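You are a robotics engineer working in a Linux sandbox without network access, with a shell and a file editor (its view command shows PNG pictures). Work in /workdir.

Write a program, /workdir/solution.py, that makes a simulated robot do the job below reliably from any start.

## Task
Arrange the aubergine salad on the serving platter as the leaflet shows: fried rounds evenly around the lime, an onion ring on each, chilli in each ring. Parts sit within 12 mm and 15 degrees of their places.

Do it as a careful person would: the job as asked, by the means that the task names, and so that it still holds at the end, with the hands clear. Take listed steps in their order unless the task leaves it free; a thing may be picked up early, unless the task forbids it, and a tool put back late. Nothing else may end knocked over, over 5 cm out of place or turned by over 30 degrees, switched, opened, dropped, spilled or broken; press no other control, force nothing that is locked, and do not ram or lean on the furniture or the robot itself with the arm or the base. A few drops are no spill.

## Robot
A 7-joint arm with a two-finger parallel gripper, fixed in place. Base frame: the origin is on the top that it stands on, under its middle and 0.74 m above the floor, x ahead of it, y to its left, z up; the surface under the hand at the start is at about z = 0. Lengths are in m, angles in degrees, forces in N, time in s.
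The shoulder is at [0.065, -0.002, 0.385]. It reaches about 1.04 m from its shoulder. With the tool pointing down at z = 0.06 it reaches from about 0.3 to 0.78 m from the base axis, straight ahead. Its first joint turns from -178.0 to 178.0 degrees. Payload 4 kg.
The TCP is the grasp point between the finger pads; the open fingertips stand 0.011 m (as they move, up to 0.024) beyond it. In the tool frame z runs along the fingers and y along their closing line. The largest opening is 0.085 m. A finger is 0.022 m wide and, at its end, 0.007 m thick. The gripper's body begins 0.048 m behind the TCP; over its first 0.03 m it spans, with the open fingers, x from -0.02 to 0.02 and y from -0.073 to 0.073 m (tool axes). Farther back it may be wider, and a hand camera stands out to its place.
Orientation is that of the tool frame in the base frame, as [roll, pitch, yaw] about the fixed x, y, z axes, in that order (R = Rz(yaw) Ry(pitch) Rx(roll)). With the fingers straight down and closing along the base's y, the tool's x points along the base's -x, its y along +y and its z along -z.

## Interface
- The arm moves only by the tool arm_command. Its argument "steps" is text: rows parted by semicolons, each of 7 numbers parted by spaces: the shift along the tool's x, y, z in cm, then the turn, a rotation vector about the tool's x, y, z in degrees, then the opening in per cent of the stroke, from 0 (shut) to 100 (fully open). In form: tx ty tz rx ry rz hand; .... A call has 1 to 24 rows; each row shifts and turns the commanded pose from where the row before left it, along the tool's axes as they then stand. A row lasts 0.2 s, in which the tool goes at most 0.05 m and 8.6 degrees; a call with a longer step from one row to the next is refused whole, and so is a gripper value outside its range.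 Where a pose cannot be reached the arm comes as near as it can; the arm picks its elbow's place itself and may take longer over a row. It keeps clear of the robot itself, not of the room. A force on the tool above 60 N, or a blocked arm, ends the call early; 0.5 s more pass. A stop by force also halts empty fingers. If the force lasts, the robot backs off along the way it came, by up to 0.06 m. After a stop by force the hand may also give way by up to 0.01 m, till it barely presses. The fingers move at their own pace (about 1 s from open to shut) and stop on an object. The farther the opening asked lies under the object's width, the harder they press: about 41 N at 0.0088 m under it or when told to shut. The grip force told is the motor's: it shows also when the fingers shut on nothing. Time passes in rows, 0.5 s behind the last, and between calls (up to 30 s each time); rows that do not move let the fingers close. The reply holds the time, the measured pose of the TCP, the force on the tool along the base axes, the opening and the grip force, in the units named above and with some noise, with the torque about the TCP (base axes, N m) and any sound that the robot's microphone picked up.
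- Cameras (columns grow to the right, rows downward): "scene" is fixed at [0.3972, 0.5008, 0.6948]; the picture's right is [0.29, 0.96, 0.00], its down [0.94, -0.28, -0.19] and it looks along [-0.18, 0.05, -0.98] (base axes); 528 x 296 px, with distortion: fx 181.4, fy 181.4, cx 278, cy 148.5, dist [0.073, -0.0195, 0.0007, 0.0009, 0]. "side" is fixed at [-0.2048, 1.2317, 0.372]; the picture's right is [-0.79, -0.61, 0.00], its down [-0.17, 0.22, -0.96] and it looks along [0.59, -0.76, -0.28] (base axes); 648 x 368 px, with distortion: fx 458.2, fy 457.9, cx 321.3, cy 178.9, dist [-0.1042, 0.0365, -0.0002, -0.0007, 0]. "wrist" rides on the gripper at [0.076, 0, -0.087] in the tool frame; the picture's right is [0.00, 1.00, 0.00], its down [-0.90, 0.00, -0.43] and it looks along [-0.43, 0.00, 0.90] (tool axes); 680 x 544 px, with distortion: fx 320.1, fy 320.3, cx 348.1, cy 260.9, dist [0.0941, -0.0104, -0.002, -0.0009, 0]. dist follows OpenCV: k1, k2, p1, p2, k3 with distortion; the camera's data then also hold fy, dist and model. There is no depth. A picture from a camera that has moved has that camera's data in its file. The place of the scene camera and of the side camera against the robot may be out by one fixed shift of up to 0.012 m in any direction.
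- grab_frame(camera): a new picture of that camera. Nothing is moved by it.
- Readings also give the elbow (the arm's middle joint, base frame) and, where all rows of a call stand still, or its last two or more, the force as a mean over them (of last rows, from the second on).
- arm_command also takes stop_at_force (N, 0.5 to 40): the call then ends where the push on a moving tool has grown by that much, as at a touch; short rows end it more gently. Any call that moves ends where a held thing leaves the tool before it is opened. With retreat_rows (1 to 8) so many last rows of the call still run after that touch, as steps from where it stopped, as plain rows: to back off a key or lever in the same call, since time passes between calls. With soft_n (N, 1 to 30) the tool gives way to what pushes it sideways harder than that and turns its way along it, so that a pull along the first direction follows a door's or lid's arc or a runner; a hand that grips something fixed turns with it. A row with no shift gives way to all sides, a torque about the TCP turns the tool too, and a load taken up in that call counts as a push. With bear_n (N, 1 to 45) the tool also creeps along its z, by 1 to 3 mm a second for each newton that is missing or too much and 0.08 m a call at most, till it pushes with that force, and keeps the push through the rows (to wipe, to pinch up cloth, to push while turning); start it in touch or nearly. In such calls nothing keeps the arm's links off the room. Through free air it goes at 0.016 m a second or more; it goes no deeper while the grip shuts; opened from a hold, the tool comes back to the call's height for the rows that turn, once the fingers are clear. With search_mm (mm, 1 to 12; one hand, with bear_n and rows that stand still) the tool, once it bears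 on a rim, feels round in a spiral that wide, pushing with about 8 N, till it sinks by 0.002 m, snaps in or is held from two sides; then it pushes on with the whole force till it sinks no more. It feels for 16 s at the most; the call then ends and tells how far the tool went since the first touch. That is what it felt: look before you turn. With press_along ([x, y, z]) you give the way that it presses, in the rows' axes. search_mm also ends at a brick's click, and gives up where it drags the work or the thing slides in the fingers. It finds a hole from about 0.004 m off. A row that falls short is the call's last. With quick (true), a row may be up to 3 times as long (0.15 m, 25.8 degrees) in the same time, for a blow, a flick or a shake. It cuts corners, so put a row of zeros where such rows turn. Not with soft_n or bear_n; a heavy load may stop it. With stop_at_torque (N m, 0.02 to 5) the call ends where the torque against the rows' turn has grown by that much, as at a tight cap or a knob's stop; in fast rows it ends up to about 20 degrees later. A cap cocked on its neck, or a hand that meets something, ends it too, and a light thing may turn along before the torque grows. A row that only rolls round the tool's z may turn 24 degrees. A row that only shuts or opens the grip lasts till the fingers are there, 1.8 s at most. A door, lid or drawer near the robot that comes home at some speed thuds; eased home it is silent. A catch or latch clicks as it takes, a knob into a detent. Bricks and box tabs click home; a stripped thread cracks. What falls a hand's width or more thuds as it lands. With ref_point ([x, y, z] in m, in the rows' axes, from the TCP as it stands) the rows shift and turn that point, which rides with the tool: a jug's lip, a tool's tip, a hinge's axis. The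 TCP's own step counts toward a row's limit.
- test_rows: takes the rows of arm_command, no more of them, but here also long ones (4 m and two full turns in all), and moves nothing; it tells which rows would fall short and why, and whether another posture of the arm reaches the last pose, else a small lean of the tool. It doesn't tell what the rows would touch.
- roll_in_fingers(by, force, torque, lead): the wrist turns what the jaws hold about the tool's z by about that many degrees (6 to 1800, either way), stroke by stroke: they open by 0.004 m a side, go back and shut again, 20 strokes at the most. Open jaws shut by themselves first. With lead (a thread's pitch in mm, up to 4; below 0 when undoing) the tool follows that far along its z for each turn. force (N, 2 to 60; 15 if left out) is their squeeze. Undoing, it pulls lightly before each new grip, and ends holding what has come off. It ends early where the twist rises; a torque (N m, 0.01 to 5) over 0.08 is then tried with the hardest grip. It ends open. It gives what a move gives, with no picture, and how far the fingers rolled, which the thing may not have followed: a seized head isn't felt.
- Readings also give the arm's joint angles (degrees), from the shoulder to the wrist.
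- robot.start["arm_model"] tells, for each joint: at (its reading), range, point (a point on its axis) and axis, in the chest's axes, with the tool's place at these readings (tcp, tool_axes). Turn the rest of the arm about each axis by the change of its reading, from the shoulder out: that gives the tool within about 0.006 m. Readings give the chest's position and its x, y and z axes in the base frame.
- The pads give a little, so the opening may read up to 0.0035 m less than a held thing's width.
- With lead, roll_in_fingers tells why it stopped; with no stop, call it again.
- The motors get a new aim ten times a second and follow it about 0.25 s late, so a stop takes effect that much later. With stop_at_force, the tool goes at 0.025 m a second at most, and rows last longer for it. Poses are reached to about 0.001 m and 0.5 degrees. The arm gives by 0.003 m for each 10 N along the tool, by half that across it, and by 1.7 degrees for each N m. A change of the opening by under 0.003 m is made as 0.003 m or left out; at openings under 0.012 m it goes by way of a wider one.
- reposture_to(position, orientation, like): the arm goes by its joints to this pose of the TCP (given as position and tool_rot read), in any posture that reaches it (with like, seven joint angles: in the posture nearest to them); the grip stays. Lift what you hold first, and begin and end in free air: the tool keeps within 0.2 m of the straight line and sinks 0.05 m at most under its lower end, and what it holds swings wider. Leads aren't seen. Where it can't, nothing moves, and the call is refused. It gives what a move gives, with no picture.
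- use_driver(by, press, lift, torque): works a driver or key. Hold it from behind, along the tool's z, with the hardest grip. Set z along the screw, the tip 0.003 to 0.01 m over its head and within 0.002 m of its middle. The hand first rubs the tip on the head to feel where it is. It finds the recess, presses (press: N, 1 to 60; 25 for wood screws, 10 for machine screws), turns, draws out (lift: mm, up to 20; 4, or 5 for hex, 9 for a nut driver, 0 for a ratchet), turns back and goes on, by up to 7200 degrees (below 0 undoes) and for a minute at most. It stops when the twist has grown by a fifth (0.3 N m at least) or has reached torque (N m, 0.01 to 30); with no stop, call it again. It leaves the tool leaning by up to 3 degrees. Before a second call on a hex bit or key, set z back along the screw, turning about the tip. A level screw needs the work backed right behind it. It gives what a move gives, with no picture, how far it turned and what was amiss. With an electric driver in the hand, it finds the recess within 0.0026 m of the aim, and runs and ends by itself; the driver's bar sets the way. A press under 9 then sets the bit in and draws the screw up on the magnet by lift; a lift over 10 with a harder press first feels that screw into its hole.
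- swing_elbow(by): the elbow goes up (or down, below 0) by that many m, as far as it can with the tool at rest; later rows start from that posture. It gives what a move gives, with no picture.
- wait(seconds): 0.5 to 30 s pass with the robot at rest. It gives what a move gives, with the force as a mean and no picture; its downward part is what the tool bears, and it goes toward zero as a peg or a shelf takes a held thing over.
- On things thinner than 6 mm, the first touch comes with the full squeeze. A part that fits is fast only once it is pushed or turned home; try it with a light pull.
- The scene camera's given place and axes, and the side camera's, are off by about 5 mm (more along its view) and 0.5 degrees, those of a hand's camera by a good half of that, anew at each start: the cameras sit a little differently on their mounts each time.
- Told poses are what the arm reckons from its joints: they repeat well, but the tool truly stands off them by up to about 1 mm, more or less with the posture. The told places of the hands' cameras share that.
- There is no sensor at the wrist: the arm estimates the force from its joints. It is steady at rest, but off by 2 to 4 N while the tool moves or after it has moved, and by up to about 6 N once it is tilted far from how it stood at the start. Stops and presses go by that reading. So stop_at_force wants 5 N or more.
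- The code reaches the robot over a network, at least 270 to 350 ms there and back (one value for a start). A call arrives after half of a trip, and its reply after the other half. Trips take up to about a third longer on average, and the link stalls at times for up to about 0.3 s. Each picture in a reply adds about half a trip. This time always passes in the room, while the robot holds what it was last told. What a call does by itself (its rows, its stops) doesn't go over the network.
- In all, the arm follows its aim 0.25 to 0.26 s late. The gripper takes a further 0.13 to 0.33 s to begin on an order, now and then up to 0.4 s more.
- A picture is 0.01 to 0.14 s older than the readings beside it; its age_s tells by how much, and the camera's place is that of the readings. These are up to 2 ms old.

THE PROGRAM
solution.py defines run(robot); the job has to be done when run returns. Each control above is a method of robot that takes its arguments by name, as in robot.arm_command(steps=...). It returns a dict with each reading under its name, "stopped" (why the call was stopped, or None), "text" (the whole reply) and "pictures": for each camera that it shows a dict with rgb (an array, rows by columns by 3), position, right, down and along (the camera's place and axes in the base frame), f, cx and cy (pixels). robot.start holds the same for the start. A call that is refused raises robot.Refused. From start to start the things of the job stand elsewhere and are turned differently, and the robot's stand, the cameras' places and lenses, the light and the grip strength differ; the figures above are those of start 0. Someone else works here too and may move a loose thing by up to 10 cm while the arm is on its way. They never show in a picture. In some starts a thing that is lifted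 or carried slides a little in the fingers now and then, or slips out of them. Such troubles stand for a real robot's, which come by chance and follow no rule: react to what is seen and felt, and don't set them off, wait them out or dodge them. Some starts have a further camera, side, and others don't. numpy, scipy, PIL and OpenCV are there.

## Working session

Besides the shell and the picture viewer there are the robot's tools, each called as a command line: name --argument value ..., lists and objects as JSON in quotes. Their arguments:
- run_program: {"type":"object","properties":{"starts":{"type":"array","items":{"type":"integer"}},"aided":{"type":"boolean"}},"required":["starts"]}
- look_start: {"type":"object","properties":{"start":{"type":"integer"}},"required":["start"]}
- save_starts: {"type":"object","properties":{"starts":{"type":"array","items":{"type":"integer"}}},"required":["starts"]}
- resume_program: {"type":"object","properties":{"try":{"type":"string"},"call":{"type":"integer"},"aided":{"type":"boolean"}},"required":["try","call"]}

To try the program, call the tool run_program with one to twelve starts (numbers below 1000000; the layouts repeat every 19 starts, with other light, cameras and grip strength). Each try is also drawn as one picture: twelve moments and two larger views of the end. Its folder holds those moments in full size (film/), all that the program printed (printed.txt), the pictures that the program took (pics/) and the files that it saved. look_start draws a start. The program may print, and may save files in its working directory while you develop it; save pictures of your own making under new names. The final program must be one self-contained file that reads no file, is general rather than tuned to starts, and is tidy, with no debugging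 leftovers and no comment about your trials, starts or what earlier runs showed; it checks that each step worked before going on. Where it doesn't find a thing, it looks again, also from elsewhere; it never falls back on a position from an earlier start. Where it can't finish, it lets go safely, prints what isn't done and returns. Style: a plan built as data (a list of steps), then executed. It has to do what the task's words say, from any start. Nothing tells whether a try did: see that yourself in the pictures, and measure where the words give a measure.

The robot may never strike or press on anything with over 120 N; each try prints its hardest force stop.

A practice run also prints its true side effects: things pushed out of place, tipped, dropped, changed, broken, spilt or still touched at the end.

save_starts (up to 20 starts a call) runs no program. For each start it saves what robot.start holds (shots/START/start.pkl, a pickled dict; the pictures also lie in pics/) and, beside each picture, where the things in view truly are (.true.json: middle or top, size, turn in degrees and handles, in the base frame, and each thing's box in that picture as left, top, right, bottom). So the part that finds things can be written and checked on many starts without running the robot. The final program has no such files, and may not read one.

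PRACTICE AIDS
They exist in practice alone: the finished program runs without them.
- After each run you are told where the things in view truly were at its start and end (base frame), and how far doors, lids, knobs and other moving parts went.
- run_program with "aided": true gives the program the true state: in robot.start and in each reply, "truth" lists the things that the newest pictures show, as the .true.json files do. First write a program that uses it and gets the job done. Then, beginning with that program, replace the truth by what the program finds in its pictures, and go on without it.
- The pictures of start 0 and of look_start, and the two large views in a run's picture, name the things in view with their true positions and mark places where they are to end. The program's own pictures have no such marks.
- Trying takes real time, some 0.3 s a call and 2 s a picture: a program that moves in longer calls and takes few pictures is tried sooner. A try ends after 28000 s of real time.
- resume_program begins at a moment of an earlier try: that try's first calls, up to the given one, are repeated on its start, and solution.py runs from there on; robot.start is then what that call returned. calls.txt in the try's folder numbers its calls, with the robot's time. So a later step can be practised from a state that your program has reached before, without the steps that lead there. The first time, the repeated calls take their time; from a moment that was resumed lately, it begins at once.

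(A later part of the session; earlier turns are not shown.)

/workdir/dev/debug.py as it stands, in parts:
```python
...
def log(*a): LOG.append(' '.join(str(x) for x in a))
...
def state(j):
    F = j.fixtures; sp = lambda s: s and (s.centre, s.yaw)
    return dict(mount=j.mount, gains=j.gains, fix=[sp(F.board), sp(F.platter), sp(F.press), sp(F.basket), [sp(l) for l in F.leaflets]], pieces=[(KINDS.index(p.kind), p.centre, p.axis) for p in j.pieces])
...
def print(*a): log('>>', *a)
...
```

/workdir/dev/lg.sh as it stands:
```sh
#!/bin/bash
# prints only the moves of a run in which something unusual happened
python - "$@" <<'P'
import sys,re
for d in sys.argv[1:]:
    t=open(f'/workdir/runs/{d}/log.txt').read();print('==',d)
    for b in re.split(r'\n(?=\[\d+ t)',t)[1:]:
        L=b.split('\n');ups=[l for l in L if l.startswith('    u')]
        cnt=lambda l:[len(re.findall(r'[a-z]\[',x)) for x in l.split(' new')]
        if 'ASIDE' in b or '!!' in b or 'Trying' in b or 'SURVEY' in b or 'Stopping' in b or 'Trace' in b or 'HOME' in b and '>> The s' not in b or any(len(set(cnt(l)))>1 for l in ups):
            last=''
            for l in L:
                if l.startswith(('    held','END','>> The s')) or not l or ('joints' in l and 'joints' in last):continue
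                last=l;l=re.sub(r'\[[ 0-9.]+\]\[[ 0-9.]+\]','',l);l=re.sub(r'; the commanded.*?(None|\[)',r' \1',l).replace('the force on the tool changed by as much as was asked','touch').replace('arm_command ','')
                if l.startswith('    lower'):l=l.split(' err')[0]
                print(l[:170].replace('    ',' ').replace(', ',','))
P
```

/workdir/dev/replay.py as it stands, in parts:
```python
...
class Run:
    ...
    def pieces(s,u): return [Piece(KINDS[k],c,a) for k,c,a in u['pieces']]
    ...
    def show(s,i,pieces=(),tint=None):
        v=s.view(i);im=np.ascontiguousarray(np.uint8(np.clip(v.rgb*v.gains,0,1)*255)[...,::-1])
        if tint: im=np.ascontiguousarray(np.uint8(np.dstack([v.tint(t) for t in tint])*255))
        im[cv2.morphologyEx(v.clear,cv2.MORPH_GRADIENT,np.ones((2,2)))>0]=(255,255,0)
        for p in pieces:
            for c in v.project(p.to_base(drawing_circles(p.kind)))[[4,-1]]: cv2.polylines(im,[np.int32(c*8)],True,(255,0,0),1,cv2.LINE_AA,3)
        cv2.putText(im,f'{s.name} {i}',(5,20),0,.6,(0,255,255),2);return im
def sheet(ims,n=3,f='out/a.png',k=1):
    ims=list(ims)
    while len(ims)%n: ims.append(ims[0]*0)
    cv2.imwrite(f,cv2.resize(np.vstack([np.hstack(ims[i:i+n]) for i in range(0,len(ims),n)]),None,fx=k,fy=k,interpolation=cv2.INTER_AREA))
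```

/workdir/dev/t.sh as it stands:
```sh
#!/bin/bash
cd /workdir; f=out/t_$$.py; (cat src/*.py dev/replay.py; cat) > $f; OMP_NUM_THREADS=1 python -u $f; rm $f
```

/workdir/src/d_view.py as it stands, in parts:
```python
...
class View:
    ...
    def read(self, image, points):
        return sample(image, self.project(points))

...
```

run_program --starts '[4,6,8,9,12,13,14,15,16,18,24,36]' --aided true

```text
start 4: the program ran to its end; ended at 837 s after 368 calls; force stops 0; side effects: none; picture: runs/016_start4/film.png
truly, at the start (base frame, m): serving platter middle [0.769, 0.28, 0.011], turned -136.0 degrees; lime half middle [0.672, 0.134, 0.023], turned -35.0 degrees; fried aubergine round middle [0.556, 0.23, 0.019], turned -44.0 degrees; red onion ring middle [0.304, 0.179, 0.005], turned -23.0 degrees; green chilli piece middle [0.639, -0.052, 0.007], turned -134.0 degrees; fried aubergine round middle [0.596, 0.177, 0.019], turned 137.0 degrees; red onion ring middle [0.413, 0.286, 0.005], turned -156.0 degrees; green chilli piece middle [0.441, 0.092, 0.019], turned 147.0 degrees; fried aubergine round middle [0.718, 0.084, 0.019], turned -22.0 degrees; red onion ring middle [0.706, -0.111, 0.005], turned -14.0 degrees; green chilli piece middle [0.621, -0.112, 0.007], turned -38.0 degrees; fried aubergine round middle [0.498, 0.193, 0.019], turned -22.0 degrees; red onion ring middle [0.418, 0.004, 0.005], turned 158.0 degrees; green chilli piece middle [0.648, 0.038, 0.019], turned -45.0 degrees; fried aubergine round middle [0.533, 0.33, 0.007], turned 66.0 degrees; red onion ring middle [0.532, 0.102, 0.017], turned 82.0 degrees
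truly, at the end (base frame, m): serving platter middle [0.769, 0.28, 0.011], turned -136.0 degrees; lime half middle [0.77, 0.28, 0.017], turned -25.0 degrees; fried aubergine round middle [0.743, 0.232, 0.013], turned -30.0 degrees; red onion ring middle [0.744, 0.231, 0.026], turned -42.0 degrees; green chilli piece middle [0.712, 0.293, 0.027], turned -31.0 degrees; fried aubergine round middle [0.761, 0.336, 0.013], turned -165.0 degrees; red onion ring middle [0.762, 0.337, 0.026], turned -169.0 degrees; green chilli piece middle [0.744, 0.233, 0.027], turned 160.0 degrees; fried aubergine round middle [0.821, 0.304, 0.013], turned -8.0 degrees; red onion ring middle [0.821, 0.304, 0.026], turned 22.0 degrees; green chilli piece middle [0.809, 0.241, 0.027], turned -14.0 degrees; fried aubergine round middle [0.715, 0.291, 0.013], turned -51.0 degrees; red onion ring middle [0.715, 0.291, 0.026], turned 162.0 degrees; green chilli piece middle [0.822, 0.305, 0.027], turned -23.0 degrees; fried aubergine round middle [0.809, 0.24, 0.013], turned 30.0 degrees; red onion ring middle [0.809, 0.239, 0.026], turned 89.0 degrees
>> Trying again: nothing is between the fingers.
>> The salad is arranged.
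END robot time 837.0 cpu 157 pics 121

start 6: the program ran to its end; ended at 1047 s after 359 calls; force stops 0; side effects: none; picture: runs/016_start6/film.png
truly, at the start (base frame, m): serving platter middle [0.78, 0.373, 0.011], turned -137.0 degrees; lime half middle [0.661, 0.007, 0.011], turned 53.0 degrees; fried aubergine round middle [0.474, 0.226, 0.019], turned -151.0 degrees; red onion ring middle [0.722, -0.066, 0.005], turned -53.0 degrees; green chilli piece middle [0.502, 0.381, 0.007], turned -173.0 degrees; fried aubergine round middle [0.605, 0.259, 0.019], turned 26.0 degrees; red onion ring middle [0.53, 0.159, 0.017], turned -74.0 degrees; green chilli piece middle [0.451, 0.157, 0.019], turned -94.0 degrees; fried aubergine round middle [0.69, 0.205, 0.019], turned -33.0 degrees; red onion ring middle [0.634, 0.111, 0.017], turned 61.0 degrees; green chilli piece middle [0.54, 0.03, 0.019], turned -5.0 degrees; fried aubergine round middle [0.5, 0.063, 0.019], turned -126.0 degrees; red onion ring middle [0.41, 0.37, 0.005], turned -34.0 degrees; green chilli piece middle [0.534, -0.022, 0.007], turned -44.0 degrees; fried aubergine round middle [0.337, 0.21, 0.007], turned -132.0 degrees; red onion ring middle [0.536, 0.427, 0.005], turned 31.0 degrees
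truly, at the end (base frame, m): serving platter middle [0.78, 0.373, 0.011], turned -137.0 degrees; lime half middle [0.78, 0.373, 0.017], turned 80.0 degrees; fried aubergine round middle [0.821, 0.331, 0.013], turned -176.0 degrees; red onion ring middle [0.832, 0.396, 0.026], turned -19.0 degrees; green chilli piece middle [0.832, 0.399, 0.027], turned 163.0 degrees; fried aubergine round middle [0.772, 0.43, 0.013], turned 52.0 degrees; red onion ring middle [0.753, 0.325, 0.026], turned -58.0 degrees; green chilli piece middle [0.773, 0.432, 0.027], turned -76.0 degrees; fried aubergine round middle [0.831, 0.396, 0.013], turned -24.0 degrees; red onion ring middle [0.822, 0.331, 0.026], turned 73.0 degrees; green chilli piece middle [0.821, 0.333, 0.027], turned 72.0 degrees; fried aubergine round middle [0.753, 0.326, 0.013], turned 18.0 degrees; red onion ring middle [0.727, 0.383, 0.026], turned -60.0 degrees; fried aubergine round middle [0.726, 0.383, 0.013], turned -169.0 degrees; red onion ring middle [0.773, 0.43, 0.026], turned 21.0 degrees; garnish board middle [0.56, 0.164, 0.006], turned -135.0 degrees
>> Trying again: the piece didn't come up.
>> Trying again: the piece didn't come up.
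>> The salad is arranged.
END robot time 1046.8 cpu 143 pics 116

start 8: the program ran to its end; ended at 919 s after 396 calls; force stops 0; side effects: none; picture: runs/016_start8/film.png
truly, at the start (base frame, m): serving platter middle [0.792, 0.344, 0.011], turned -132.0 degrees; lime half middle [0.61, 0.135, 0.023], turned 139.0 degrees; fried aubergine round middle [0.368, 0.166, 0.007], turned -97.0 degrees; red onion ring middle [0.411, 0.26, 0.005], turned -31.0 degrees; green chilli piece middle [0.655, 0.037, 0.019], turned 146.0 degrees; fried aubergine round middle [0.757, 0.126, 0.019], turned -70.0 degrees; red onion ring middle [0.455, 0.045, 0.005], turned 172.0 degrees; green chilli piece middle [0.623, 0.183, 0.019], turned -58.0 degrees; fried aubergine round middle [0.69, 0.174, 0.019], turned 97.0 degrees; red onion ring middle [0.728, -0.118, 0.005], turned 39.0 degrees; green chilli piece middle [0.769, -0.074, 0.007], turned -18.0 degrees; fried aubergine round middle [0.503, 0.168, 0.019], turned -139.0 degrees; red onion ring middle [0.541, 0.402, 0.005], turned 21.0 degrees; green chilli piece middle [0.511, 0.002, 0.007], turned -174.0 degrees; fried aubergine round middle [0.563, 0.239, 0.019], turned -42.0 degrees; red onion ring middle [0.613, 0.28, 0.017], turned 32.0 degrees
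truly, at the end (base frame, m): serving platter middle [0.792, 0.344, 0.011], turned -132.0 degrees; lime half middle [0.793, 0.345, 0.017], turned 151.0 degrees; fried aubergine round middle [0.737, 0.351, 0.013], turned -98.0 degrees; red onion ring middle [0.77, 0.294, 0.026], turned -47.0 degrees; fried aubergine round middle [0.841, 0.373, 0.013], turned -55.0 degrees; red onion ring middle [0.737, 0.351, 0.026], turned 164.0 degrees; green chilli piece middle [0.781, 0.402, 0.027], turned -36.0 degrees; fried aubergine round middle [0.835, 0.306, 0.013], turned 82.0 degrees; red onion ring middle [0.841, 0.372, 0.026], turned 74.0 degrees; fried aubergine round middle [0.77, 0.294, 0.013], turned -118.0 degrees; red onion ring middle [0.781, 0.4, 0.026], turned 20.0 degrees; fried aubergine round middle [0.78, 0.4, 0.013], turned -8.0 degrees; red onion ring middle [0.835, 0.306, 0.026], turned 25.0 degrees; green chilli piece middle [0.736, 0.354, 0.027], turned -152.0 degrees; cane mat middle [0.375, 0.043, 0.008], turned -45.0 degrees; garnish board middle [0.595, 0.129, 0.006], turned -135.0 degrees
>> The salad is arranged.
END robot time 919.3 cpu 158 pics 128

start 9: the program ran to its end; ended at 774 s after 331 calls; force stops 0; side effects: none; picture: runs/016_start9/film.png
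truly, at the start (base frame, m): serving platter middle [0.796, 0.358, 0.011], turned -125.0 degrees; lime half middle [0.6, -0.015, 0.023], turned -45.0 degrees; fried aubergine round middle [0.591, 0.273, 0.019], turned -45.0 degrees; red onion ring middle [0.453, 0.041, 0.005], turned -56.0 degrees; green chilli piece middle [0.412, 0.067, 0.011], turned 98.0 degrees; fried aubergine round middle [0.682, -0.002, 0.015], turned -110.0 degrees; red onion ring middle [0.446, 0.355, 0.005], turned -163.0 degrees; green chilli piece middle [0.542, -0.005, 0.019], turned 55.0 degrees; fried aubergine round middle [0.661, -0.081, 0.007], turned 43.0 degrees; red onion ring middle [0.712, 0.182, 0.017], turned -15.0 degrees; green chilli piece middle [0.611, 0.222, 0.019], turned 75.0 degrees; fried aubergine round middle [0.641, 0.12, 0.019], turned -136.0 degrees; red onion ring middle [0.525, 0.474, 0.005], turned 21.0 degrees; green chilli piece middle [0.381, 0.22, 0.007], turned 50.0 degrees; fried aubergine round middle [0.502, 0.103, 0.019], turned -132.0 degrees; red onion ring middle [0.578, 0.073, 0.017], turned -89.0 degrees
truly, at the end (base frame, m): serving platter middle [0.796, 0.358, 0.011], turned -125.0 degrees; lime half middle [0.797, 0.359, 0.017], turned 2.0 degrees; fried aubergine round middle [0.778, 0.412, 0.013], turned -21.0 degrees; red onion ring middle [0.742, 0.358, 0.026], turned -44.0 degrees; green chilli piece middle [0.742, 0.359, 0.027], turned 106.0 degrees; fried aubergine round middle [0.842, 0.392, 0.013], turned -32.0 degrees; red onion ring middle [0.78, 0.414, 0.026], turned -177.0 degrees; green chilli piece middle [0.779, 0.415, 0.027], turned 155.0 degrees; fried aubergine round middle [0.843, 0.326, 0.013], turned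 64.0 degrees; red onion ring middle [0.843, 0.392, 0.026], turned -6.0 degrees; green chilli piece middle [0.843, 0.394, 0.027], turned 79.0 degrees; fried aubergine round middle [0.78, 0.304, 0.013], turned -94.0 degrees; red onion ring middle [0.844, 0.325, 0.026], turned -3.0 degrees; green chilli piece middle [0.779, 0.307, 0.027], turned 37.0 degrees; fried aubergine round middle [0.742, 0.359, 0.013], turned -148.0 degrees; red onion ring middle [0.781, 0.305, 0.026], turned -75.0 degrees
>> The salad is arranged.
END robot time 774.1 cpu 141 pics 104

start 12: the program ran to its end; ended at 742 s after 327 calls; force stops 0; side effects: none; picture: runs/016_start12/film.png
truly, at the start (base frame, m): serving platter middle [0.808, 0.365, 0.011], turned 137.0 degrees; lime half middle [0.6, -0.015, 0.023], turned -45.0 degrees; fried aubergine round middle [0.591, 0.273, 0.019], turned -45.0 degrees; red onion ring middle [0.456, 0.063, 0.012], turned 27.0 degrees; green chilli piece middle [0.554, 0.07, 0.019], turned 59.0 degrees; fried aubergine round middle [0.641, 0.224, 0.019], turned 26.0 degrees; red onion ring middle [0.643, 0.048, 0.017], turned 157.0 degrees; green chilli piece middle [0.515, 0.118, 0.019], turned 90.0 degrees; fried aubergine round middle [0.731, 0.132, 0.019], turned -22.0 degrees; red onion ring middle [0.619, 0.142, 0.017], turned -160.0 degrees; green chilli piece middle [0.563, 0.106, 0.019], turned -20.0 degrees; fried aubergine round middle [0.716, -0.036, 0.007], turned 153.0 degrees; red onion ring middle [0.395, 0.352, 0.005], turned -90.0 degrees; green chilli piece middle [0.509, 0.342, 0.007], turned -76.0 degrees; fried aubergine round middle [0.544, 0.226, 0.019], turned -121.0 degrees; red onion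 ring middle [0.576, 0.383, 0.005], turned -177.0 degrees
truly, at the end (base frame, m): serving platter middle [0.808, 0.365, 0.011], turned 137.0 degrees; lime half middle [0.809, 0.367, 0.017], turned 2.0 degrees; fried aubergine round middle [0.836, 0.316, 0.013], turned -91.0 degrees; red onion ring middle [0.771, 0.325, 0.026], turned 5.0 degrees; green chilli piece middle [0.816, 0.424, 0.027], turned 58.0 degrees; fried aubergine round middle [0.758, 0.388, 0.013], turned 5.0 degrees; red onion ring middle [0.865, 0.376, 0.026], turned 176.0 degrees; green chilli piece middle [0.757, 0.391, 0.027], turned 93.0 degrees; fried aubergine round middle [0.864, 0.375, 0.013], turned -8.0 degrees; red onion ring middle [0.837, 0.315, 0.026], turned -144.0 degrees; green chilli piece middle [0.837, 0.317, 0.027], turned -18.0 degrees; fried aubergine round middle [0.816, 0.422, 0.013], turned -175.0 degrees; red onion ring middle [0.758, 0.389, 0.026], turned -108.0 degrees; green chilli piece middle [0.866, 0.376, 0.027], turned -77.0 degrees; fried aubergine round middle [0.771, 0.325, 0.013], turned -101.0 degrees; red onion ring middle [0.817, 0.422, 0.026], turned 174.0 degrees
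>> The salad is arranged.
END robot time 741.8 cpu 136 pics 104

start 13: the program ran to its end; ended at 742 s after 325 calls; force stops 0; side effects: none; picture: runs/016_start13/film.png
truly, at the start (base frame, m): serving platter middle [0.803, 0.334, 0.011], turned 133.0 degrees; lime half middle [0.6, -0.015, 0.023], turned -45.0 degrees; fried aubergine round middle [0.502, 0.3, 0.007], turned 141.0 degrees; red onion ring middle [0.334, 0.158, 0.005], turned 179.0 degrees; green chilli piece middle [0.524, 0.053, 0.019], turned 165.0 degrees; fried aubergine round middle [0.673, 0.077, 0.019], turned -123.0 degrees; red onion ring middle [0.607, 0.107, 0.017], turned -3.0 degrees; green chilli piece middle [0.527, 0.154, 0.019], turned 141.0 degrees; fried aubergine round middle [0.69, 0.174, 0.019], turned 97.0 degrees; red onion ring middle [0.718, -0.112, 0.005], turned -106.0 degrees; green chilli piece middle [0.424, 0.246, 0.007], turned 73.0 degrees; fried aubergine round middle [0.74, 0.125, 0.019], turned 168.0 degrees; red onion ring middle [0.392, 0.305, 0.005], turned -32.0 degrees; green chilli piece middle [0.583, 0.162, 0.019], turned 17.0 degrees; fried aubergine round middle [0.544, 0.226, 0.019], turned -121.0 degrees; red onion ring middle [0.491, 0.1, 0.017], turned 165.0 degrees
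truly, at the end (base frame, m): serving platter middle [0.803, 0.334, 0.011], turned 133.0 degrees; lime half middle [0.804, 0.334, 0.017], turned -1.0 degrees; fried aubergine round middle [0.762, 0.296, 0.013], turned -180.0 degrees; red onion ring middle [0.762, 0.296, 0.026], turned 169.0 degrees; green chilli piece middle [0.755, 0.365, 0.027], turned 158.0 degrees; fried aubergine round middle [0.827, 0.281, 0.013], turned -150.0 degrees; red onion ring middle [0.817, 0.389, 0.026], turned 13.0 degrees; green chilli piece middle [0.816, 0.391, 0.027], turned 146.0 degrees; fried aubergine round middle [0.816, 0.39, 0.013], turned 118.0 degrees; red onion ring middle [0.862, 0.339, 0.026], turned -75.0 degrees; green chilli piece middle [0.761, 0.298, 0.027], turned 56.0 degrees; fried aubergine round middle [0.86, 0.339, 0.013], turned -179.0 degrees; red onion ring middle [0.827, 0.279, 0.026], turned -52.0 degrees; green chilli piece middle [0.861, 0.34, 0.027], turned 23.0 degrees; fried aubergine round middle [0.755, 0.361, 0.013], turned -149.0 degrees; red onion ring middle [0.755, 0.36, 0.026], turned 175.0 degrees
>> The salad is arranged.
END robot time 741.7 cpu 132 pics 104

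start 14: the program ran to its end; ended at 730 s after 327 calls; force stops 0; side effects: none; picture: runs/016_start14/film.png
truly, at the start (base frame, m): serving platter middle [0.795, 0.435, 0.011], turned -49.0 degrees; lime half middle [0.571, 0.066, 0.023], turned -46.0 degrees; fried aubergine round middle [0.443, 0.326, 0.007], turned 16.0 degrees; red onion ring middle [0.513, 0.181, 0.017], turned -154.0 degrees; green chilli piece middle [0.613, 0.185, 0.019], turned 109.0 degrees; fried aubergine round middle [0.62, 0.295, 0.019], turned 148.0 degrees; red onion ring middle [0.669, 0.166, 0.017], turned 110.0 degrees; green chilli piece middle [0.6, 0.154, 0.019], turned 179.0 degrees; fried aubergine round middle [0.69, 0.245, 0.019], turned 97.0 degrees; red onion ring middle [0.557, 0.226, 0.017], turned -127.0 degrees; green chilli piece middle [0.501, 0.259, 0.019], turned -55.0 degrees; fried aubergine round middle [0.75, 0.178, 0.019], turned -51.0 degrees; red onion ring middle [0.354, 0.305, 0.005], turned 108.0 degrees; green chilli piece middle [0.629, -0.024, 0.007], turned -30.0 degrees; fried aubergine round middle [0.554, 0.381, 0.014], turned -86.0 degrees; red onion ring middle [0.686, 0.074, 0.012], turned -111.0 degrees
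truly, at the end (base frame, m): serving platter middle [0.795, 0.435, 0.011], turned -49.0 degrees; lime half middle [0.796, 0.436, 0.017], turned 57.0 degrees; fried aubergine round middle [0.741, 0.433, 0.013], turned -2.0 degrees; red onion ring middle [0.782, 0.382, 0.026], turned -150.0 degrees; green chilli piece middle [0.775, 0.49, 0.027], turned 125.0 degrees; fried aubergine round middle [0.782, 0.382, 0.013], turned 169.0 degrees; red onion ring middle [0.846, 0.405, 0.026], turned 122.0 degrees; green chilli piece middle [0.844, 0.409, 0.027], turned 176.0 degrees; fried aubergine round middle [0.774, 0.488, 0.013], turned 141.0 degrees; red onion ring middle [0.775, 0.488, 0.026], turned -105.0 degrees; green chilli piece middle [0.74, 0.434, 0.027], turned -50.0 degrees; fried aubergine round middle [0.845, 0.406, 0.013], turned -48.0 degrees; red onion ring middle [0.74, 0.433, 0.026], turned 95.0 degrees; green chilli piece middle [0.782, 0.383, 0.027], turned -4.0 degrees; fried aubergine round middle [0.837, 0.473, 0.013], turned -174.0 degrees; red onion ring middle [0.838, 0.474, 0.026], turned -34.0 degrees
>> The salad is arranged.
END robot time 730.0 cpu 130 pics 104

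start 15: the program ran to its end; ended at 982 s after 346 calls; force stops 0; side effects: none; picture: runs/016_start15/film.png
truly, at the start (base frame, m): serving platter middle [0.733, 0.361, 0.011], turned -130.0 degrees; lime half middle [0.662, -0.051, 0.011], turned 91.0 degrees; fried aubergine round middle [0.234, 0.15, 0.007], turned 176.0 degrees; red onion ring middle [0.696, 0.138, 0.017], turned -98.0 degrees; green chilli piece middle [0.739, 0.097, 0.019], turned -43.0 degrees; fried aubergine round middle [0.452, 0.258, 0.007], turned 49.0 degrees; red onion ring middle [0.56, 0.246, 0.017], turned 128.0 degrees; green chilli piece middle [0.588, -0.034, 0.019], turned 113.0 degrees; fried aubergine round middle [0.591, -0.126, 0.007], turned -170.0 degrees; red onion ring middle [0.553, 0.045, 0.017], turned -51.0 degrees; green chilli piece middle [0.436, 0.048, 0.019], turned -64.0 degrees; fried aubergine round middle [0.505, 0.308, 0.007], turned -41.0 degrees; red onion ring middle [0.348, 0.153, 0.005], turned -1.0 degrees; green chilli piece middle [0.557, -0.067, 0.019], turned -152.0 degrees; fried aubergine round middle [0.479, 0.174, 0.019], turned -105.0 degrees; red onion ring middle [0.643, 0.029, 0.017], turned -95.0 degrees
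truly, at the end (base frame, m): serving platter middle [0.733, 0.361, 0.011], turned -130.0 degrees; lime half middle [0.735, 0.362, 0.017], turned 129.0 degrees; fried aubergine round middle [0.677, 0.366, 0.013], turned 128.0 degrees; red onion ring middle [0.783, 0.391, 0.026], turned -80.0 degrees; green chilli piece middle [0.784, 0.393, 0.027], turned -20.0 degrees; fried aubergine round middle [0.721, 0.417, 0.013], turned 77.0 degrees; red onion ring middle [0.722, 0.417, 0.026], turned 135.0 degrees; green chilli piece middle [0.719, 0.42, 0.027], turned 142.0 degrees; fried aubergine round middle [0.778, 0.325, 0.013], turned -152.0 degrees; red onion ring middle [0.713, 0.31, 0.026], turned -22.0 degrees; green chilli piece middle [0.68, 0.367, 0.027], turned -46.0 degrees; fried aubergine round middle [0.782, 0.392, 0.013], turned -50.0 degrees; red onion ring middle [0.678, 0.366, 0.026], turned 0.0 degrees; green chilli piece middle [0.78, 0.326, 0.027], turned -76.0 degrees; fried aubergine round middle [0.713, 0.309, 0.013], turned -81.0 degrees; red onion ring middle [0.779, 0.324, 0.026], turned -75.0 degrees
>> Trying again: the piece didn't come up.
>> The salad is arranged.
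END robot time 981.4 cpu 138 pics 110

start 16: the program did not end by itself; ended at 41 s after 18 calls; force stops 0; side effects: none; picture: runs/016_start16/film.png
truly, at the start (base frame, m): serving platter middle [0.794, 0.418, 0.011], turned 134.0 degrees; lime half middle [0.6, 0.055, 0.023], turned -45.0 degrees; fried aubergine round middle [0.521, 0.397, 0.007], turned -103.0 degrees; red onion ring middle [0.612, 0.133, 0.017], turned 128.0 degrees; green chilli piece middle [0.352, 0.354, 0.007], turned 6.0 degrees; fried aubergine round middle [0.637, 0.206, 0.019], turned -76.0 degrees; red onion ring middle [0.446, 0.176, 0.017], turned 156.0 degrees; green chilli piece middle [0.564, 0.149, 0.019], turned -101.0 degrees; fried aubergine round middle [0.453, 0.302, 0.007], turned 33.0 degrees; red onion ring middle [0.709, 0.251, 0.017], turned -94.0 degrees; green chilli piece middle [0.594, 0.341, 0.019], turned 23.0 degrees; fried aubergine round middle [0.604, 0.278, 0.019], turned -122.0 degrees; red onion ring middle [0.522, 0.248, 0.017], turned -134.0 degrees; green chilli piece middle [0.334, 0.19, 0.011], turned -161.0 degrees; fried aubergine round middle [0.65, 0.008, 0.007], turned 154.0 degrees; red onion ring middle [0.424, 0.375, 0.005], turned 99.0 degrees
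truly, at the end (base frame, m): serving platter middle [0.794, 0.418, 0.011], turned 134.0 degrees; lime half middle [0.6, 0.055, 0.023], turned -45.0 degrees; fried aubergine round middle [0.521, 0.397, 0.007], turned -103.0 degrees; red onion ring middle [0.612, 0.133, 0.017], turned 128.0 degrees; green chilli piece middle [0.352, 0.354, 0.007], turned 6.0 degrees; fried aubergine round middle [0.637, 0.206, 0.019], turned -76.0 degrees; red onion ring middle [0.446, 0.176, 0.017], turned 156.0 degrees; green chilli piece middle [0.564, 0.149, 0.019], turned -101.0 degrees; fried aubergine round middle [0.453, 0.302, 0.007], turned 33.0 degrees; red onion ring middle [0.709, 0.251, 0.017], turned -94.0 degrees; green chilli piece middle [0.594, 0.341, 0.019], turned 23.0 degrees; fried aubergine round middle [0.604, 0.278, 0.019], turned -122.0 degrees; red onion ring middle [0.522, 0.248, 0.017], turned -134.0 degrees; green chilli piece middle [0.334, 0.19, 0.011], turned -161.0 degrees; fried aubergine round middle [0.65, 0.008, 0.007], turned 154.0 degrees; red onion ring middle [0.424, 0.375, 0.005], turned 99.0 degrees

start 18: the program ran to its end; ended at 935 s after 408 calls; force stops 0; side effects: none; picture: runs/016_start18/film.png
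truly, at the start (base frame, m): serving platter middle [0.804, 0.403, 0.011], turned -48.0 degrees; lime half middle [0.568, 0.073, 0.023], turned -59.0 degrees; fried aubergine round middle [0.369, 0.192, 0.007], turned 78.0 degrees; red onion ring middle [0.633, 0.178, 0.017], turned -9.0 degrees; fried aubergine round middle [0.522, 0.386, 0.007], turned -54.0 degrees; red onion ring middle [0.454, 0.433, 0.005], turned 57.0 degrees; green chilli piece middle [0.596, 0.374, 0.019], turned 38.0 degrees; fried aubergine round middle [0.759, 0.19, 0.019], turned 22.0 degrees; red onion ring middle [0.633, 0.307, 0.017], turned -1.0 degrees; green chilli piece middle [0.456, 0.089, 0.007], turned -155.0 degrees; fried aubergine round middle [0.64, 0.023, 0.014], turned 107.0 degrees; red onion ring middle [0.461, 0.252, 0.017], turned 50.0 degrees; green chilli piece middle [0.587, 0.52, 0.007], turned 65.0 degrees; fried aubergine round middle [0.501, 0.155, 0.019], turned -33.0 degrees; red onion ring middle [0.574, 0.253, 0.017], turned -77.0 degrees; green chilli piece middle [0.445, 0.197, 0.019], turned -51.0 degrees
truly, at the end (base frame, m): serving platter middle [0.804, 0.403, 0.011], turned -48.0 degrees; lime half middle [0.805, 0.404, 0.017], turned 32.0 degrees; fried aubergine round middle [0.792, 0.349, 0.013], turned 59.0 degrees; red onion ring middle [0.849, 0.442, 0.026], turned 2.0 degrees; green chilli piece middle [0.855, 0.374, 0.027], turned -74.0 degrees; fried aubergine round middle [0.854, 0.375, 0.013], turned -119.0 degrees; red onion ring middle [0.783, 0.456, 0.026], turned 49.0 degrees; green chilli piece middle [0.782, 0.458, 0.027], turned 27.0 degrees; fried aubergine round middle [0.848, 0.442, 0.013], turned 37.0 degrees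; red onion ring middle [0.855, 0.375, 0.026], turned -7.0 degrees; green chilli piece middle [0.794, 0.348, 0.027], turned -83.0 degrees; fried aubergine round middle [0.749, 0.398, 0.013], turned -169.0 degrees; red onion ring middle [0.749, 0.398, 0.026], turned 49.0 degrees; green chilli piece middle [0.847, 0.443, 0.027], turned 51.0 degrees; fried aubergine round middle [0.782, 0.455, 0.013], turned 18.0 degrees; red onion ring middle [0.793, 0.349, 0.026], turned -81.0 degrees
>> Trying again: the piece didn't come up.
>> Trying again: stopped in row 4: the held thing left the tool; the commanded pose is now the measured one.
>> Trying again: the piece didn't come up.
>> Trying again: the piece didn't come up.
>> The salad is arranged.
END robot time 935.0 cpu 168 pics 132

start 24: the program ran to its end; ended at 903 s after 397 calls; force stops 0; side effects: none; picture: runs/016_start24/film.png
truly, at the start (base frame, m): serving platter middle [0.323, 0.788, 0.011], turned -90.0 degrees; lime half middle [0.517, 0.444, 0.011], turned 57.0 degrees; fried aubergine round middle [0.146, 0.596, 0.007], turned 101.0 degrees; red onion ring middle [0.44, 0.531, 0.017], turned 178.0 degrees; green chilli piece middle [0.025, 0.632, 0.007], turned 172.0 degrees; fried aubergine round middle [0.166, 0.388, 0.007], turned -30.0 degrees; red onion ring middle [0.387, 0.477, 0.017], turned -177.0 degrees; green chilli piece middle [0.367, 0.371, 0.007], turned -1.0 degrees; fried aubergine round middle [0.32, 0.607, 0.019], turned -163.0 degrees; red onion ring middle [0.443, 0.407, 0.017], turned -113.0 degrees; green chilli piece middle [0.603, 0.478, 0.007], turned 132.0 degrees; fried aubergine round middle [0.435, 0.611, 0.019], turned -147.0 degrees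; red onion ring middle [0.29, 0.415, 0.017], turned -167.0 degrees; green chilli piece middle [0.222, 0.382, 0.019], turned -9.0 degrees; fried aubergine round middle [0.225, 0.515, 0.019], turned -80.0 degrees; red onion ring middle [0.199, 0.313, 0.009], turned 47.0 degrees
truly, at the end (base frame, m): serving platter middle [0.323, 0.788, 0.011], turned -90.0 degrees; lime half middle [0.323, 0.79, 0.017], turned 84.0 degrees; fried aubergine round middle [0.34, 0.737, 0.013], turned 148.0 degrees; red onion ring middle [0.341, 0.843, 0.026], turned -169.0 degrees; green chilli piece middle [0.275, 0.823, 0.027], turned 141.0 degrees; fried aubergine round middle [0.278, 0.757, 0.013], turned -2.0 degrees; red onion ring middle [0.381, 0.789, 0.026], turned -165.0 degrees; green chilli piece middle [0.274, 0.757, 0.027], turned -1.0 degrees; fried aubergine round middle [0.38, 0.789, 0.013], turned 149.0 degrees; red onion ring middle [0.341, 0.737, 0.026], turned -60.0 degrees; green chilli piece middle [0.34, 0.843, 0.027], turned 163.0 degrees; fried aubergine round middle [0.34, 0.843, 0.013], turned -134.0 degrees; red onion ring middle [0.276, 0.823, 0.026], turned -128.0 degrees; green chilli piece middle [0.34, 0.737, 0.027], turned 14.0 degrees; fried aubergine round middle [0.276, 0.821, 0.013], turned -46.0 degrees; red onion ring middle [0.276, 0.756, 0.026], turned 166.0 degrees
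>> Trying again: the piece can't be taken as planned.
>> Trying again: stopped in row 8: the held thing left the tool; the commanded pose is now the measured one.
>> Trying again: stopped in row 6: the held thing left the tool; the commanded pose is now the measured one.
>> Trying again: stopped in row 13: the held thing left the tool; the commanded pose is now the measured one.
>> The salad is arranged.
END robot time 903.2 cpu 168 pics 131

start 36: the program ran to its end; ended at 1225 s after 435 calls; force stops 0; side effects: none; picture: runs/016_start36/film.png
truly, at the start (base frame, m): serving platter middle [0.665, 0.184, 0.011], turned -135.0 degrees; lime half middle [0.458, -0.157, 0.023], turned -45.0 degrees; fried aubergine round middle [0.391, 0.057, 0.019], turned 64.0 degrees; red onion ring middle [0.333, -0.022, 0.017], turned -93.0 degrees; green chilli piece middle [0.509, -0.31, 0.007], turned -108.0 degrees; fried aubergine round middle [0.535, 0.048, 0.019], turned -135.0 degrees; red onion ring middle [0.593, -0.272, 0.005], turned 14.0 degrees; green chilli piece middle [0.446, 0.036, 0.019], turned -57.0 degrees; fried aubergine round middle [0.344, 0.159, 0.007], turned -49.0 degrees; red onion ring middle [0.573, -0.037, 0.017], turned 69.0 degrees; green chilli piece middle [0.306, -0.08, 0.007], turned -132.0 degrees; fried aubergine round middle [0.545, -0.15, 0.013], turned -164.0 degrees; red onion ring middle [0.255, 0.187, 0.005], turned -44.0 degrees; green chilli piece middle [0.314, -0.11, 0.007], turned 82.0 degrees; fried aubergine round middle [0.474, 0.231, 0.007], turned -145.0 degrees; red onion ring middle [0.417, -0.039, 0.017], turned 91.0 degrees
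truly, at the end (base frame, m): serving platter middle [0.665, 0.184, 0.011], turned -135.0 degrees; lime half middle [0.664, 0.184, 0.017], turned -9.0 degrees; fried aubergine round middle [0.654, 0.243, 0.013], turned 148.0 degrees; red onion ring middle [0.64, 0.135, 0.026], turned -76.0 degrees; green chilli piece middle [0.655, 0.243, 0.027], turned -50.0 degrees; fried aubergine round middle [0.719, 0.211, 0.013], turned -114.0 degrees; red onion ring middle [0.656, 0.243, 0.026], turned 22.0 degrees; green chilli piece middle [0.705, 0.143, 0.027], turned -5.0 degrees; fried aubergine round middle [0.639, 0.135, 0.013], turned -36.0 degrees; red onion ring middle [0.719, 0.21, 0.026], turned 90.0 degrees; green chilli piece middle [0.642, 0.134, 0.027], turned -168.0 degrees; fried aubergine round middle [0.611, 0.192, 0.013], turned -141.0 degrees; red onion ring middle [0.611, 0.193, 0.026], turned -68.0 degrees; green chilli piece middle [0.609, 0.194, 0.027], turned -54.0 degrees; fried aubergine round middle [0.706, 0.141, 0.013], turned 150.0 degrees; red onion ring middle [0.706, 0.142, 0.026], turned 111.0 degrees
>> Trying again: there is no free way.
>> Trying again: there is no free way.
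>> Trying again: the piece didn't come up.
>> Trying again: stopped in row 15: the held thing left the tool; the commanded pose is now the measured one.
>> The salad is arranged.
END robot time 1224.9 cpu 184 pics 138
```

```bash
cd /workdir; ls -la runs/016_start16 runs/016_start16/pics | head -50; cat runs/016_start16/printed.txt; ls -ld --time-style=full-iso runs/016_start*/film.png; free -m
```

```text
runs/016_start16:
total 1220
drwxr-xr-x  4 agent agent    4096 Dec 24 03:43 .
drwxr-xr-x 43 agent agent    4096 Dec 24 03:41 ..
-rw-r--r--  1 agent agent     379 Jan  1  1970 calls.txt
drwxr-xr-x  2 agent agent    4096 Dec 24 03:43 film
-rw-r--r--  1 agent agent 1145236 Jan  1  1970 film.png
drwxr-xr-x  2 agent agent    4096 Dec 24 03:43 pics
-rw-r--r--  1 agent agent       0 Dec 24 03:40 printed.txt
-rw-r--r--  1 agent agent   78811 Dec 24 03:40 solution.py

runs/016_start16/pics:
total 4460
drwxr-xr-x 2 agent agent   4096 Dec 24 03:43 .
drwxr-xr-x 4 agent agent   4096 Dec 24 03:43 ..
-rw-r--r-- 1 agent agent    275 Jan  1  1970 000_scene.json
-rw-r--r-- 1 agent agent 215646 Jan  1  1970 000_scene.png
-rw-r--r-- 1 agent agent    278 Jan  1  1970 000_side.json
-rw-r--r-- 1 agent agent 309756 Jan  1  1970 000_side.png
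-rw-r--r-- 1 agent agent    274 Jan  1  1970 000_wrist.json
-rw-r--r-- 1 agent agent 421017 Jan  1  1970 000_wrist.png
-rw-r--r-- 1 agent agent    278 Jan  1  1970 006_wrist.json
-rw-r--r-- 1 agent agent 445289 Jan  1  1970 006_wrist.png
-rw-r--r-- 1 agent agent    278 Jan  1  1970 009_wrist.json
-rw-r--r-- 1 agent agent 462847 Jan  1  1970 009_wrist.png
-rw-r--r-- 1 agent agent    279 Jan  1  1970 011_wrist.json
-rw-r--r-- 1 agent agent 420443 Jan  1  1970 011_wrist.png
-rw-r--r-- 1 agent agent    276 Jan  1  1970 014_wrist.json
-rw-r--r-- 1 agent agent 431711 Jan  1  1970 014_wrist.png
-rw-r--r-- 1 agent agent    279 Jan  1  1970 016_wrist.json
-rw-r--r-- 1 agent agent 401702 Jan  1  1970 016_wrist.png
-rw-r--r-- 1 agent agent    276 Jan  1  1970 019_wrist.json
-rw-r--r-- 1 agent agent 464748 Jan  1  1970 019_wrist.png
-rw-r--r-- 1 agent agent    279 Jan  1  1970 021_wrist.json
-rw-r--r-- 1 agent agent 454704 Jan  1  1970 021_wrist.png
-rw-r--r-- 1 agent agent    280 Jan  1  1970 024_wrist.json
-rw-r--r-- 1 agent agent 463494 Jan  1  1970 024_wrist.png
-rw-r--r-- 1 agent agent 1383426 1970-01-01 00:00:00.000000000 +0000 runs/016_start12/film.png
-rw-r--r-- 1 agent agent 1251653 1970-01-01 00:00:00.000000000 +0000 runs/016_start13/film.png
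-rw-r--r-- 1 agent agent 1359556 1970-01-01 00:00:00.000000000 +0000 runs/016_start14/film.png
-rw-r--r-- 1 agent agent 1235245 1970-01-01 00:00:00.000000000 +0000 runs/016_start15/film.png
-rw-r--r-- 1 agent agent 1145236 1970-01-01 00:00:00.000000000 +0000 runs/016_start16/film.png
-rw-r--r-- 1 agent agent 1565803 1970-01-01 00:00:00.000000000 +0000 runs/016_start18/film.png
-rw-r--r-- 1 agent agent 1271831 1970-01-01 00:00:00.000000000 +0000 runs/016_start24/film.png
-rw-r--r-- 1 agent agent 1359753 1970-01-01 00:00:00.000000000 +0000 runs/016_start36/film.png
-rw-r--r-- 1 agent agent 1299375 1970-01-01 00:00:00.000000000 +0000 runs/016_start4/film.png
-rw-r--r-- 1 agent agent 1341860 1970-01-01 00:00:00.000000000 +0000 runs/016_start6/film.png
-rw-r--r-- 1 agent agent 1197312 1970-01-01 00:00:00.000000000 +0000 runs/016_start8/film.png
-rw-r--r-- 1 agent agent 1282889 1970-01-01 00:00:00.000000000 +0000 runs/016_start9/film.png
               total        used        free      shared  buff/cache   available
Mem:            3984         384        3282          13         547        3599
Swap:              0           0           0
```

```bash
cd /workdir && grep -n "\.tint(\|\.read(\|\.rgb\|\.balance\|\.clear" src/*.py | grep -v d_view; dev/lg.sh 016_start{4,6,8,15,18,24,36}
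```

```text
src/e_fixtures.py:7:    total = sum(view.read(view.tint(tint), grid) * mask for view, mask in zip(views, seen))
src/e_fixtures.py:57:    return BOARD_COLOUR / np.median(np.vstack([view.read(view.rgb, grid)[view.sees(grid)] for view in views[:4]]), 0)
src/e_fixtures.py:104:    profile = sum(view.read(view.tint(tint), across + shift * along[:, None]) for shift in np.linspace(-0.003, 0.003, 5))
src/g_pieces.py:61:        self.body = sample(view.tint(kind.tint), pixels)
src/g_pieces.py:62:        self.face = sample(view.tint(kind.tint + " face"), pixels) if kind.face else 0 * self.body
src/g_pieces.py:63:        self.weight = sample(view.clear, pixels)
src/g_pieces.py:68:            self.weight *= 1 - ramp(sample(view.tint(tint), pixels) - self.body, 0, 0.5)
== 016_start4
[57 t136] fried round at 90 degrees: fried[-190,154,8]t0 direct cost 2.9 lean 15 tw 0 z 26.4
 lower lean 15 tw 0 z 26.4
 !! 65 stopped in row 1: the held thing left the tool None [-0.7,-1.6,-2.9]
 lower lean 20 tw -23 z 35.6
 u6 [24,25] gone fried[69,281,17]t5 new fried[71,282,14]t0
[134 t288] onion ring at 162 degrees: onion[241,-40,5]t0 direct cost 2.2 lean 25 tw 0 z 28.0
 lower lean 20 tw 0 z 27.9
 !! 142 stopped in row 3: the held thing left the tool None [-0.3,0.2,-1.1]
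 lower lean 20 tw -0 z 50.1
[153 t330] onion ring at 90 degrees: onion[-32,-10,17]t0 direct cost 2.5 lean 15 tw 0 z 39.6
 lower lean 15 tw 0 z 39.6
 !! 161 stopped in row 4: the held thing left the tool None [-0.3,-1.2,-0.8]
>> Trying again: nothing is between the fingers.
SURVEY u18 pics..64 [1,5,5,5] platter r 0.763 ['chilli[152,-45,8]t90']
== 016_start6
[94 t239] fried round at 306 degrees: fried[29,-115,20]t0 direct cost 2.7 lean 10 tw -55 z 37.9
 lower lean 10 tw -55 z 37.9
 !! 101 stopped in row 2: the held thing left the tool None [-0.4,1.3,0.9]
 !! 102 stopped in row 5: the held thing left the tool None [-1.4,1.8,-2.0]
>> Trying again: the piece didn't come up.
 u10 [34,35] gone new fried[29,-117,20]t0
[111 t292] fried round at 306 degrees: fried[29,-117,20]t0 direct cost 2.9 lean 5 tw 22 z 38.9
 lower lean 5 tw 22 z 38.9
 !! 119 stopped in row 5: the held thing left the tool None [0.1,2.4,-1.5]
>> Trying again: the piece didn't come up.
 u13 [40,41] gone new fried[28,-117,20]t0
[128 t340] fried round at 306 degrees: fried[-190,-125,8]t0 direct cost 3.2 lean 5 tw 0 z 25.2
 lower lean 0 tw 0 z 25.0
 !! 135 stopped in row 2: the held thing left the tool None [1.0,-0.1,0.3]
 lower lean 10 tw -32 z 34.7
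 u16 [48,49] gone fried[-39,270,19]t10 new fried[-37,271,14]t0
== 016_start8
[113 t257] fried round at 306 degrees: fried[-187,-135,8]t0 direct cost 3.5 lean 5 tw -11 z 25.2
 lower lean 5 tw -11 z 25.2
 !! 120 stopped in row 2: the held thing left the tool None [1.2,0.4,2.4]
 lower lean 10 tw -11 z 34.1
 u12 [42,43] gone fried[-57,255,18]t5 new fried[-56,257,14]t0
[151 t343] onion ring at 90 degrees: onion[-94,119,17]t0 direct cost 2.4 lean 25 tw 0 z 40.0
 lower lean 25 tw 0 z 40.0
 !! 158 stopped in row 2: the held thing left the tool None [0.1,-1.4,-1.2]
 lower lean 25 tw -0 z 50.2
[304 t704] chilli piece at 306 degrees: chilli[-46,146,7]t90 ASIDE cost 15.3 lean -10 tw 12 z 29.3
 lower lean 5 tw 20 z 30.7
 lower lean 5 tw -0 z 42.3
[328 t756] chilli piece at 306 degrees: chilli[9,-70,20]t90 ASIDE cost 9.6 lean 50 tw -6 z 39.3
 u34 [106,107] gone chilli[9,-70,20]t90 new chilli[9,-70,20]t90
 lower lean -5 tw -93 z 40.9
 lower lean -35 tw -0 z 40.9
 u35 [110,111] gone chilli[10,-71,22]t18 new chilli[14,-63,19]t90
[352 t815] chilli piece at 306 degrees: chilli[14,-63,19]t90 ASIDE cost 12.8 lean -35 tw -64 z 40.9
 lower lean -35 tw -64 z 41.3
 lower lean 45 tw -0 z 39.6
 u38 [118,119] gone chilli[-119,20,27]t10 new chilli[-123,20,19]t0
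== 016_start15
[18 t40] lime half in the middle: lime[174,-30,10]t0 direct cost 1.6 lean 15 tw -12 z 33.2
 lower lean 15 tw -12 z 33.2
>> Trying again: the piece didn't come up.
 u2 [10,11] gone lime[174,-30,10]t0 new lime[235,-95,10]t0
== 016_start18
[56 t143] fried round at 18 degrees: fried[155,-94,15]t17 direct cost 3.4 lean 20 tw -51 z 34.3
 lower lean 20 tw -49 z 33.5
 !! 64 stopped in row 2: the held thing left the tool None [0.5,0.0,-0.6]
>> Trying again: the piece didn't come up.
 !! 65 stopped in row 4: the held thing left the tool None [0.6,0.4,0.7]
>> Trying again: stopped in row 4: the held thing left the tool; the commanded pose is now the measured one.
 HOME [26,58,25,99,-22,12,-28]
SURVEY u8 pics..33 [1,5,5,5] platter r 0.847 ['fried[157,-92,14]t11']
[96 t241] fried round at 18 degrees: fried[-184,80,8]t0 direct cost 3.6 lean 30 tw -40 z 26.8
 u10 [36,37] gone new fried[-176,134,8]t0
 lower lean 30 tw -40 z 26.8
>> Trying again: the piece didn't come up.
 u11 [38,39] gone fried[-184,80,8]t0 new
[117 t282] fried round at 18 degrees: fried[-177,134,8]t0 direct cost 3.5 lean 30 tw 39 z 26.8
 lower lean 30 tw 39 z 26.8
 !! 124 stopped in row 2: the held thing left the tool None [-1.8,-0.8,2.9]
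 lower lean 35 tw -25 z 37.4
 u14 [46,47] gone fried[59,306,17]t5 new fried[60,307,14]t0
[157 t367] fried round at 306 degrees: fried[-155,-165,8]t0 direct cost 4.1 lean 20 tw 41 z 28.6
 HOME [39,78,54,29,124,-69,-166]
 lower lean 15 tw 38 z 27.9
 lower lean 20 tw 23 z 37.0
 u18 [58,59] gone fried[34,243,17]t5 new fried[34,244,14]t0
[179 t424] fried round at 234 degrees: fried[157,-92,14]t11 direct cost 4.6 lean 5 tw -56 z 31.6
 lower lean 0 tw 11 z 36.3
 !! 188 stopped in row 3: the held thing left the tool None [1.6,-0.3,0.0]
>> Trying again: the piece didn't come up.
 u20 [62,63] gone new fried[157,-92,14]t10
== 016_start24
[37 t102] fried round at 162 degrees: fried[105,100,20]t0 direct cost 2.2 lean 35 tw 0 z 38.6
 u3 [14,15] gone new onion[47,74,17]t0
 lower lean 35 tw 0 z 38.6
 lower lean 35 tw -0 z 33.1
[132 t297] onion ring at 162 degrees: onion[47,74,17]t0 direct cost 2.8 lean 35 tw 0 z 39.6
 u13 [44,45] gone onion[109,19,17]t0 new
 lower lean 35 tw 0 z 39.6
 lower lean 35 tw 0 z 49.2
[208 t457] onion ring at 306 degrees: onion[-131,-200,9]t0 direct cost 8.0 lean 5 tw 22 z 30.8
>> Trying again: the piece can't be taken as planned.
[299 t678] chilli piece at 18 degrees: chilli[-107,-130,19]t0 direct cost 9.1 lean 15 tw -25 z 41.2
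 lower lean 15 tw -25 z 41.2
 !! 309 stopped in row 8: the held thing left the tool None [0.0,-1.2,1.7]
>> Trying again: stopped in row 8: the held thing left the tool; the commanded pose is now the measured one.
 u33 [101,102] gone new chilli[-67,1,19]t0
[318 t720] chilli piece at 18 degrees: chilli[-67,1,19]t0 direct cost 8.3 lean 15 tw 0 z 41.2
 lower lean 15 tw 0 z 41.2
 !! 328 stopped in row 6: the held thing left the tool None [0.1,0.9,0.5]
>> Trying again: stopped in row 6: the held thing left the tool; the commanded pose is now the measured one.
 u36 [108,109] gone fried[10,224,14]t0 new fried[11,227,14]t0 chilli[-43,77,19]t0
 u37 [110,111] gone fried[11,227,14]t0 new fried[10,224,14]t0
[356 t804] chilli piece at 306 degrees: chilli[37,-141,8]t63 ASIDE cost 30.3 lean -30 tw 29 z 30.6
 u40 [118,119] gone chilli[37,-141,8]t63 new chilli[38,-141,10]t90
 lower lean -25 tw 31 z 33.7
 !! 363 stopped in row 2: the held thing left the tool None [-0.8,-0.4,-1.0]
 !! 367 stopped in row 13: the held thing left the tool None [0.3,1.1,-0.2]
>> Trying again: stopped in row 13: the held thing left the tool; the commanded pose is now the measured one.
 u41 [121,122] gone new chilli[-32,-36,19]t0
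== 016_start36
[18 t41] lime half in the middle: lime[106,-99,23]t0 direct cost 1.9 lean 0 tw 0 z 43.2
 HOME [-64,47,-72,113,43,53,40]
 u1 [8,9] gone fried[164,-32,8]t0 new fried[162,-33,14]t25
 lower lean 0 tw 0 z 43.2
 lower lean 0 tw -0 z 38.8
[99 t254] fried round at 18 degrees: fried[-199,44,8]t0 direct cost 2.4 lean -5 tw 0 z 25.2
 lower lean -5 tw 0 z 25.2
 !! 106 stopped in row 2: the held thing left the tool None [-1.7,-0.6,0.6]
 lower lean -5 tw 29 z 32.9
[178 t463] onion ring at 234 degrees: onion[282,-85,5]t0 direct cost 2.4 lean 20 tw -12 z 27.9
>> Trying again: there is no free way.
[267 t742] chilli piece at 90 degrees: chilli[250,-172,6]t0 direct cost 7.7 lean 5 tw 0 z 28.0
 lower lean 5 tw 0 z 28.0
>> Trying again: there is no free way.
 lower lean 5 tw -0 z 40.9
[347 t996] chilli piece at 306 degrees: chilli[-30,-168,7]t90 ASIDE cost 13.0 lean -20 tw 11 z 29.6
 u36 [111,112] gone chilli[-30,-168,7]t90 new chilli[-30,-168,7]t90
 lower lean 55 tw -130 z 26.2
>> Trying again: the piece didn't come up.
 u37 [113,114] gone chilli[-30,-168,7]t90 new chilli[-17,-236,8]t90
[371 t1060] chilli piece at 306 degrees: chilli[-17,-236,8]t90 ASIDE cost 21.6 lean -30 tw 74 z 31.1
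 lower lean -30 tw 69 z 31.8
 !! 382 stopped in row 15: the held thing left the tool None [-1.1,-1.1,-0.1]
>> Trying again: stopped in row 15: the held thing left the tool; the commanded pose is now the measured one.
 u40 [120,121] gone new chilli[-78,-58,19]t90
[391 t1109] chilli piece at 306 degrees: chilli[-78,-58,19]t90 ASIDE cost 13.8 lean -30 tw -64 z 41.3
 lower lean -30 tw -66 z 41.7
 lower lean 50 tw -0 z 38.6
 u43 [128,129] gone chilli[71,81,28]t10 new chilli[69,83,19]t0
```

```bash
cd /workdir && python - <<'P'
import re,glob,collections
for f in sorted(glob.glob('runs/016*/log.txt')):
    t=open(f).read();row=collections.defaultdict(list)
    for b in re.split(r'\n(?=\[\d+ t)',t)[1:]:
        m=re.findall(r'w ([\d.]+) F ([\d.]+)',b)
        if m:row[b.split(': ')[1][:1]].append(m[0][1]+('!' if '!!' in b else ''))
    print(f[9:16],' | '.join(k+' '+' '.join(v[:5]) for k,v in row.items()))
P
dev/t.sh <<'P'
r=Run('016_start6');r2=Run('016_start18');r3=Run('016_start36')
sheet([r.show(i,r.pieces(r.state(i))) for i in (32,33,39)]+[r2.show(i,r2.pieces(r2.state(i))) for i in (20,21)]+[r3.show(112,r3.pieces(r3.state(112)))],3,k=.75)
P
```

```text
start12 l 8.4 | f 2.7! 5.2 3.7 3.6 7.0! | o 5.4 5.2! 6.5 6.2 7.5 | c 7.6 5.0 6.9 6.1 7.6
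start13 l 5.8 | f 5.5 3.1 4.3 4.5 3.1 | o 7.4 7.8 3.8 6.2 4.1 | c 5.0 7.9 5.9 6.6 7.8
start14 l 5.2 | f 4.1 3.3 4.1 7.3 3.3 | o 5.8 6.0 4.8 5.5 6.0 | c 4.2 6.2 6.2 5.2 6.5
start15 l 4.6 | f 3.7 4.9 3.5 7.0 2.9 | o 3.7 6.4 3.4 6.4 5.6 | c 6.4 5.1 6.2 4.9 4.5
start18 l 8.8 | f 4.0 5.5! 8.2 6.0 3.4 | o 6.3 6.2 6.2 3.5 8.2 | c 7.3 9.5 7.5 6.9 5.9
start24 l 6.3 | f 5.0 2.9 4.8 3.4 2.9 | o 6.4 7.7 7.8 7.5 4.3 | c 4.8 7.4 6.3 7.4! 7.0!
start36 l 5.5 | f 5.3 5.3 5.6 5.0! 3.0 | o 5.0 5.3 2.2 5.4 7.0 | c 5.5 5.2 7.0 5.8 5.6
start4/ l 6.6 | f 7.5 3.1! 3.7 3.9 6.5 | o 2.6! 1.4! 3.6 8.1 8.1 | c 7.6 6.0 6.7 7.3 3.8
start6/ l 9.6 | f 6.4 4.4 4.1 8.4! 4.0 | o 7.0 7.1 7.6 7.9 8.0 | c 8.4 6.9 9.1 8.1 8.0
start8/ l 9.7 | f 3.3 4.0 5.5 4.5 4.9! | o 10.0 9.8! 9.0 4.8 7.5 | c 10.2 9.3 8.6 9.1 11.0
start9/ l 4.4 | f 5.1 5.9 5.8 5.5 5.5 | o 3.8 4.1 3.7 4.2 5.3 | c 5.6 4.7 5.3 3.9 3.9
```

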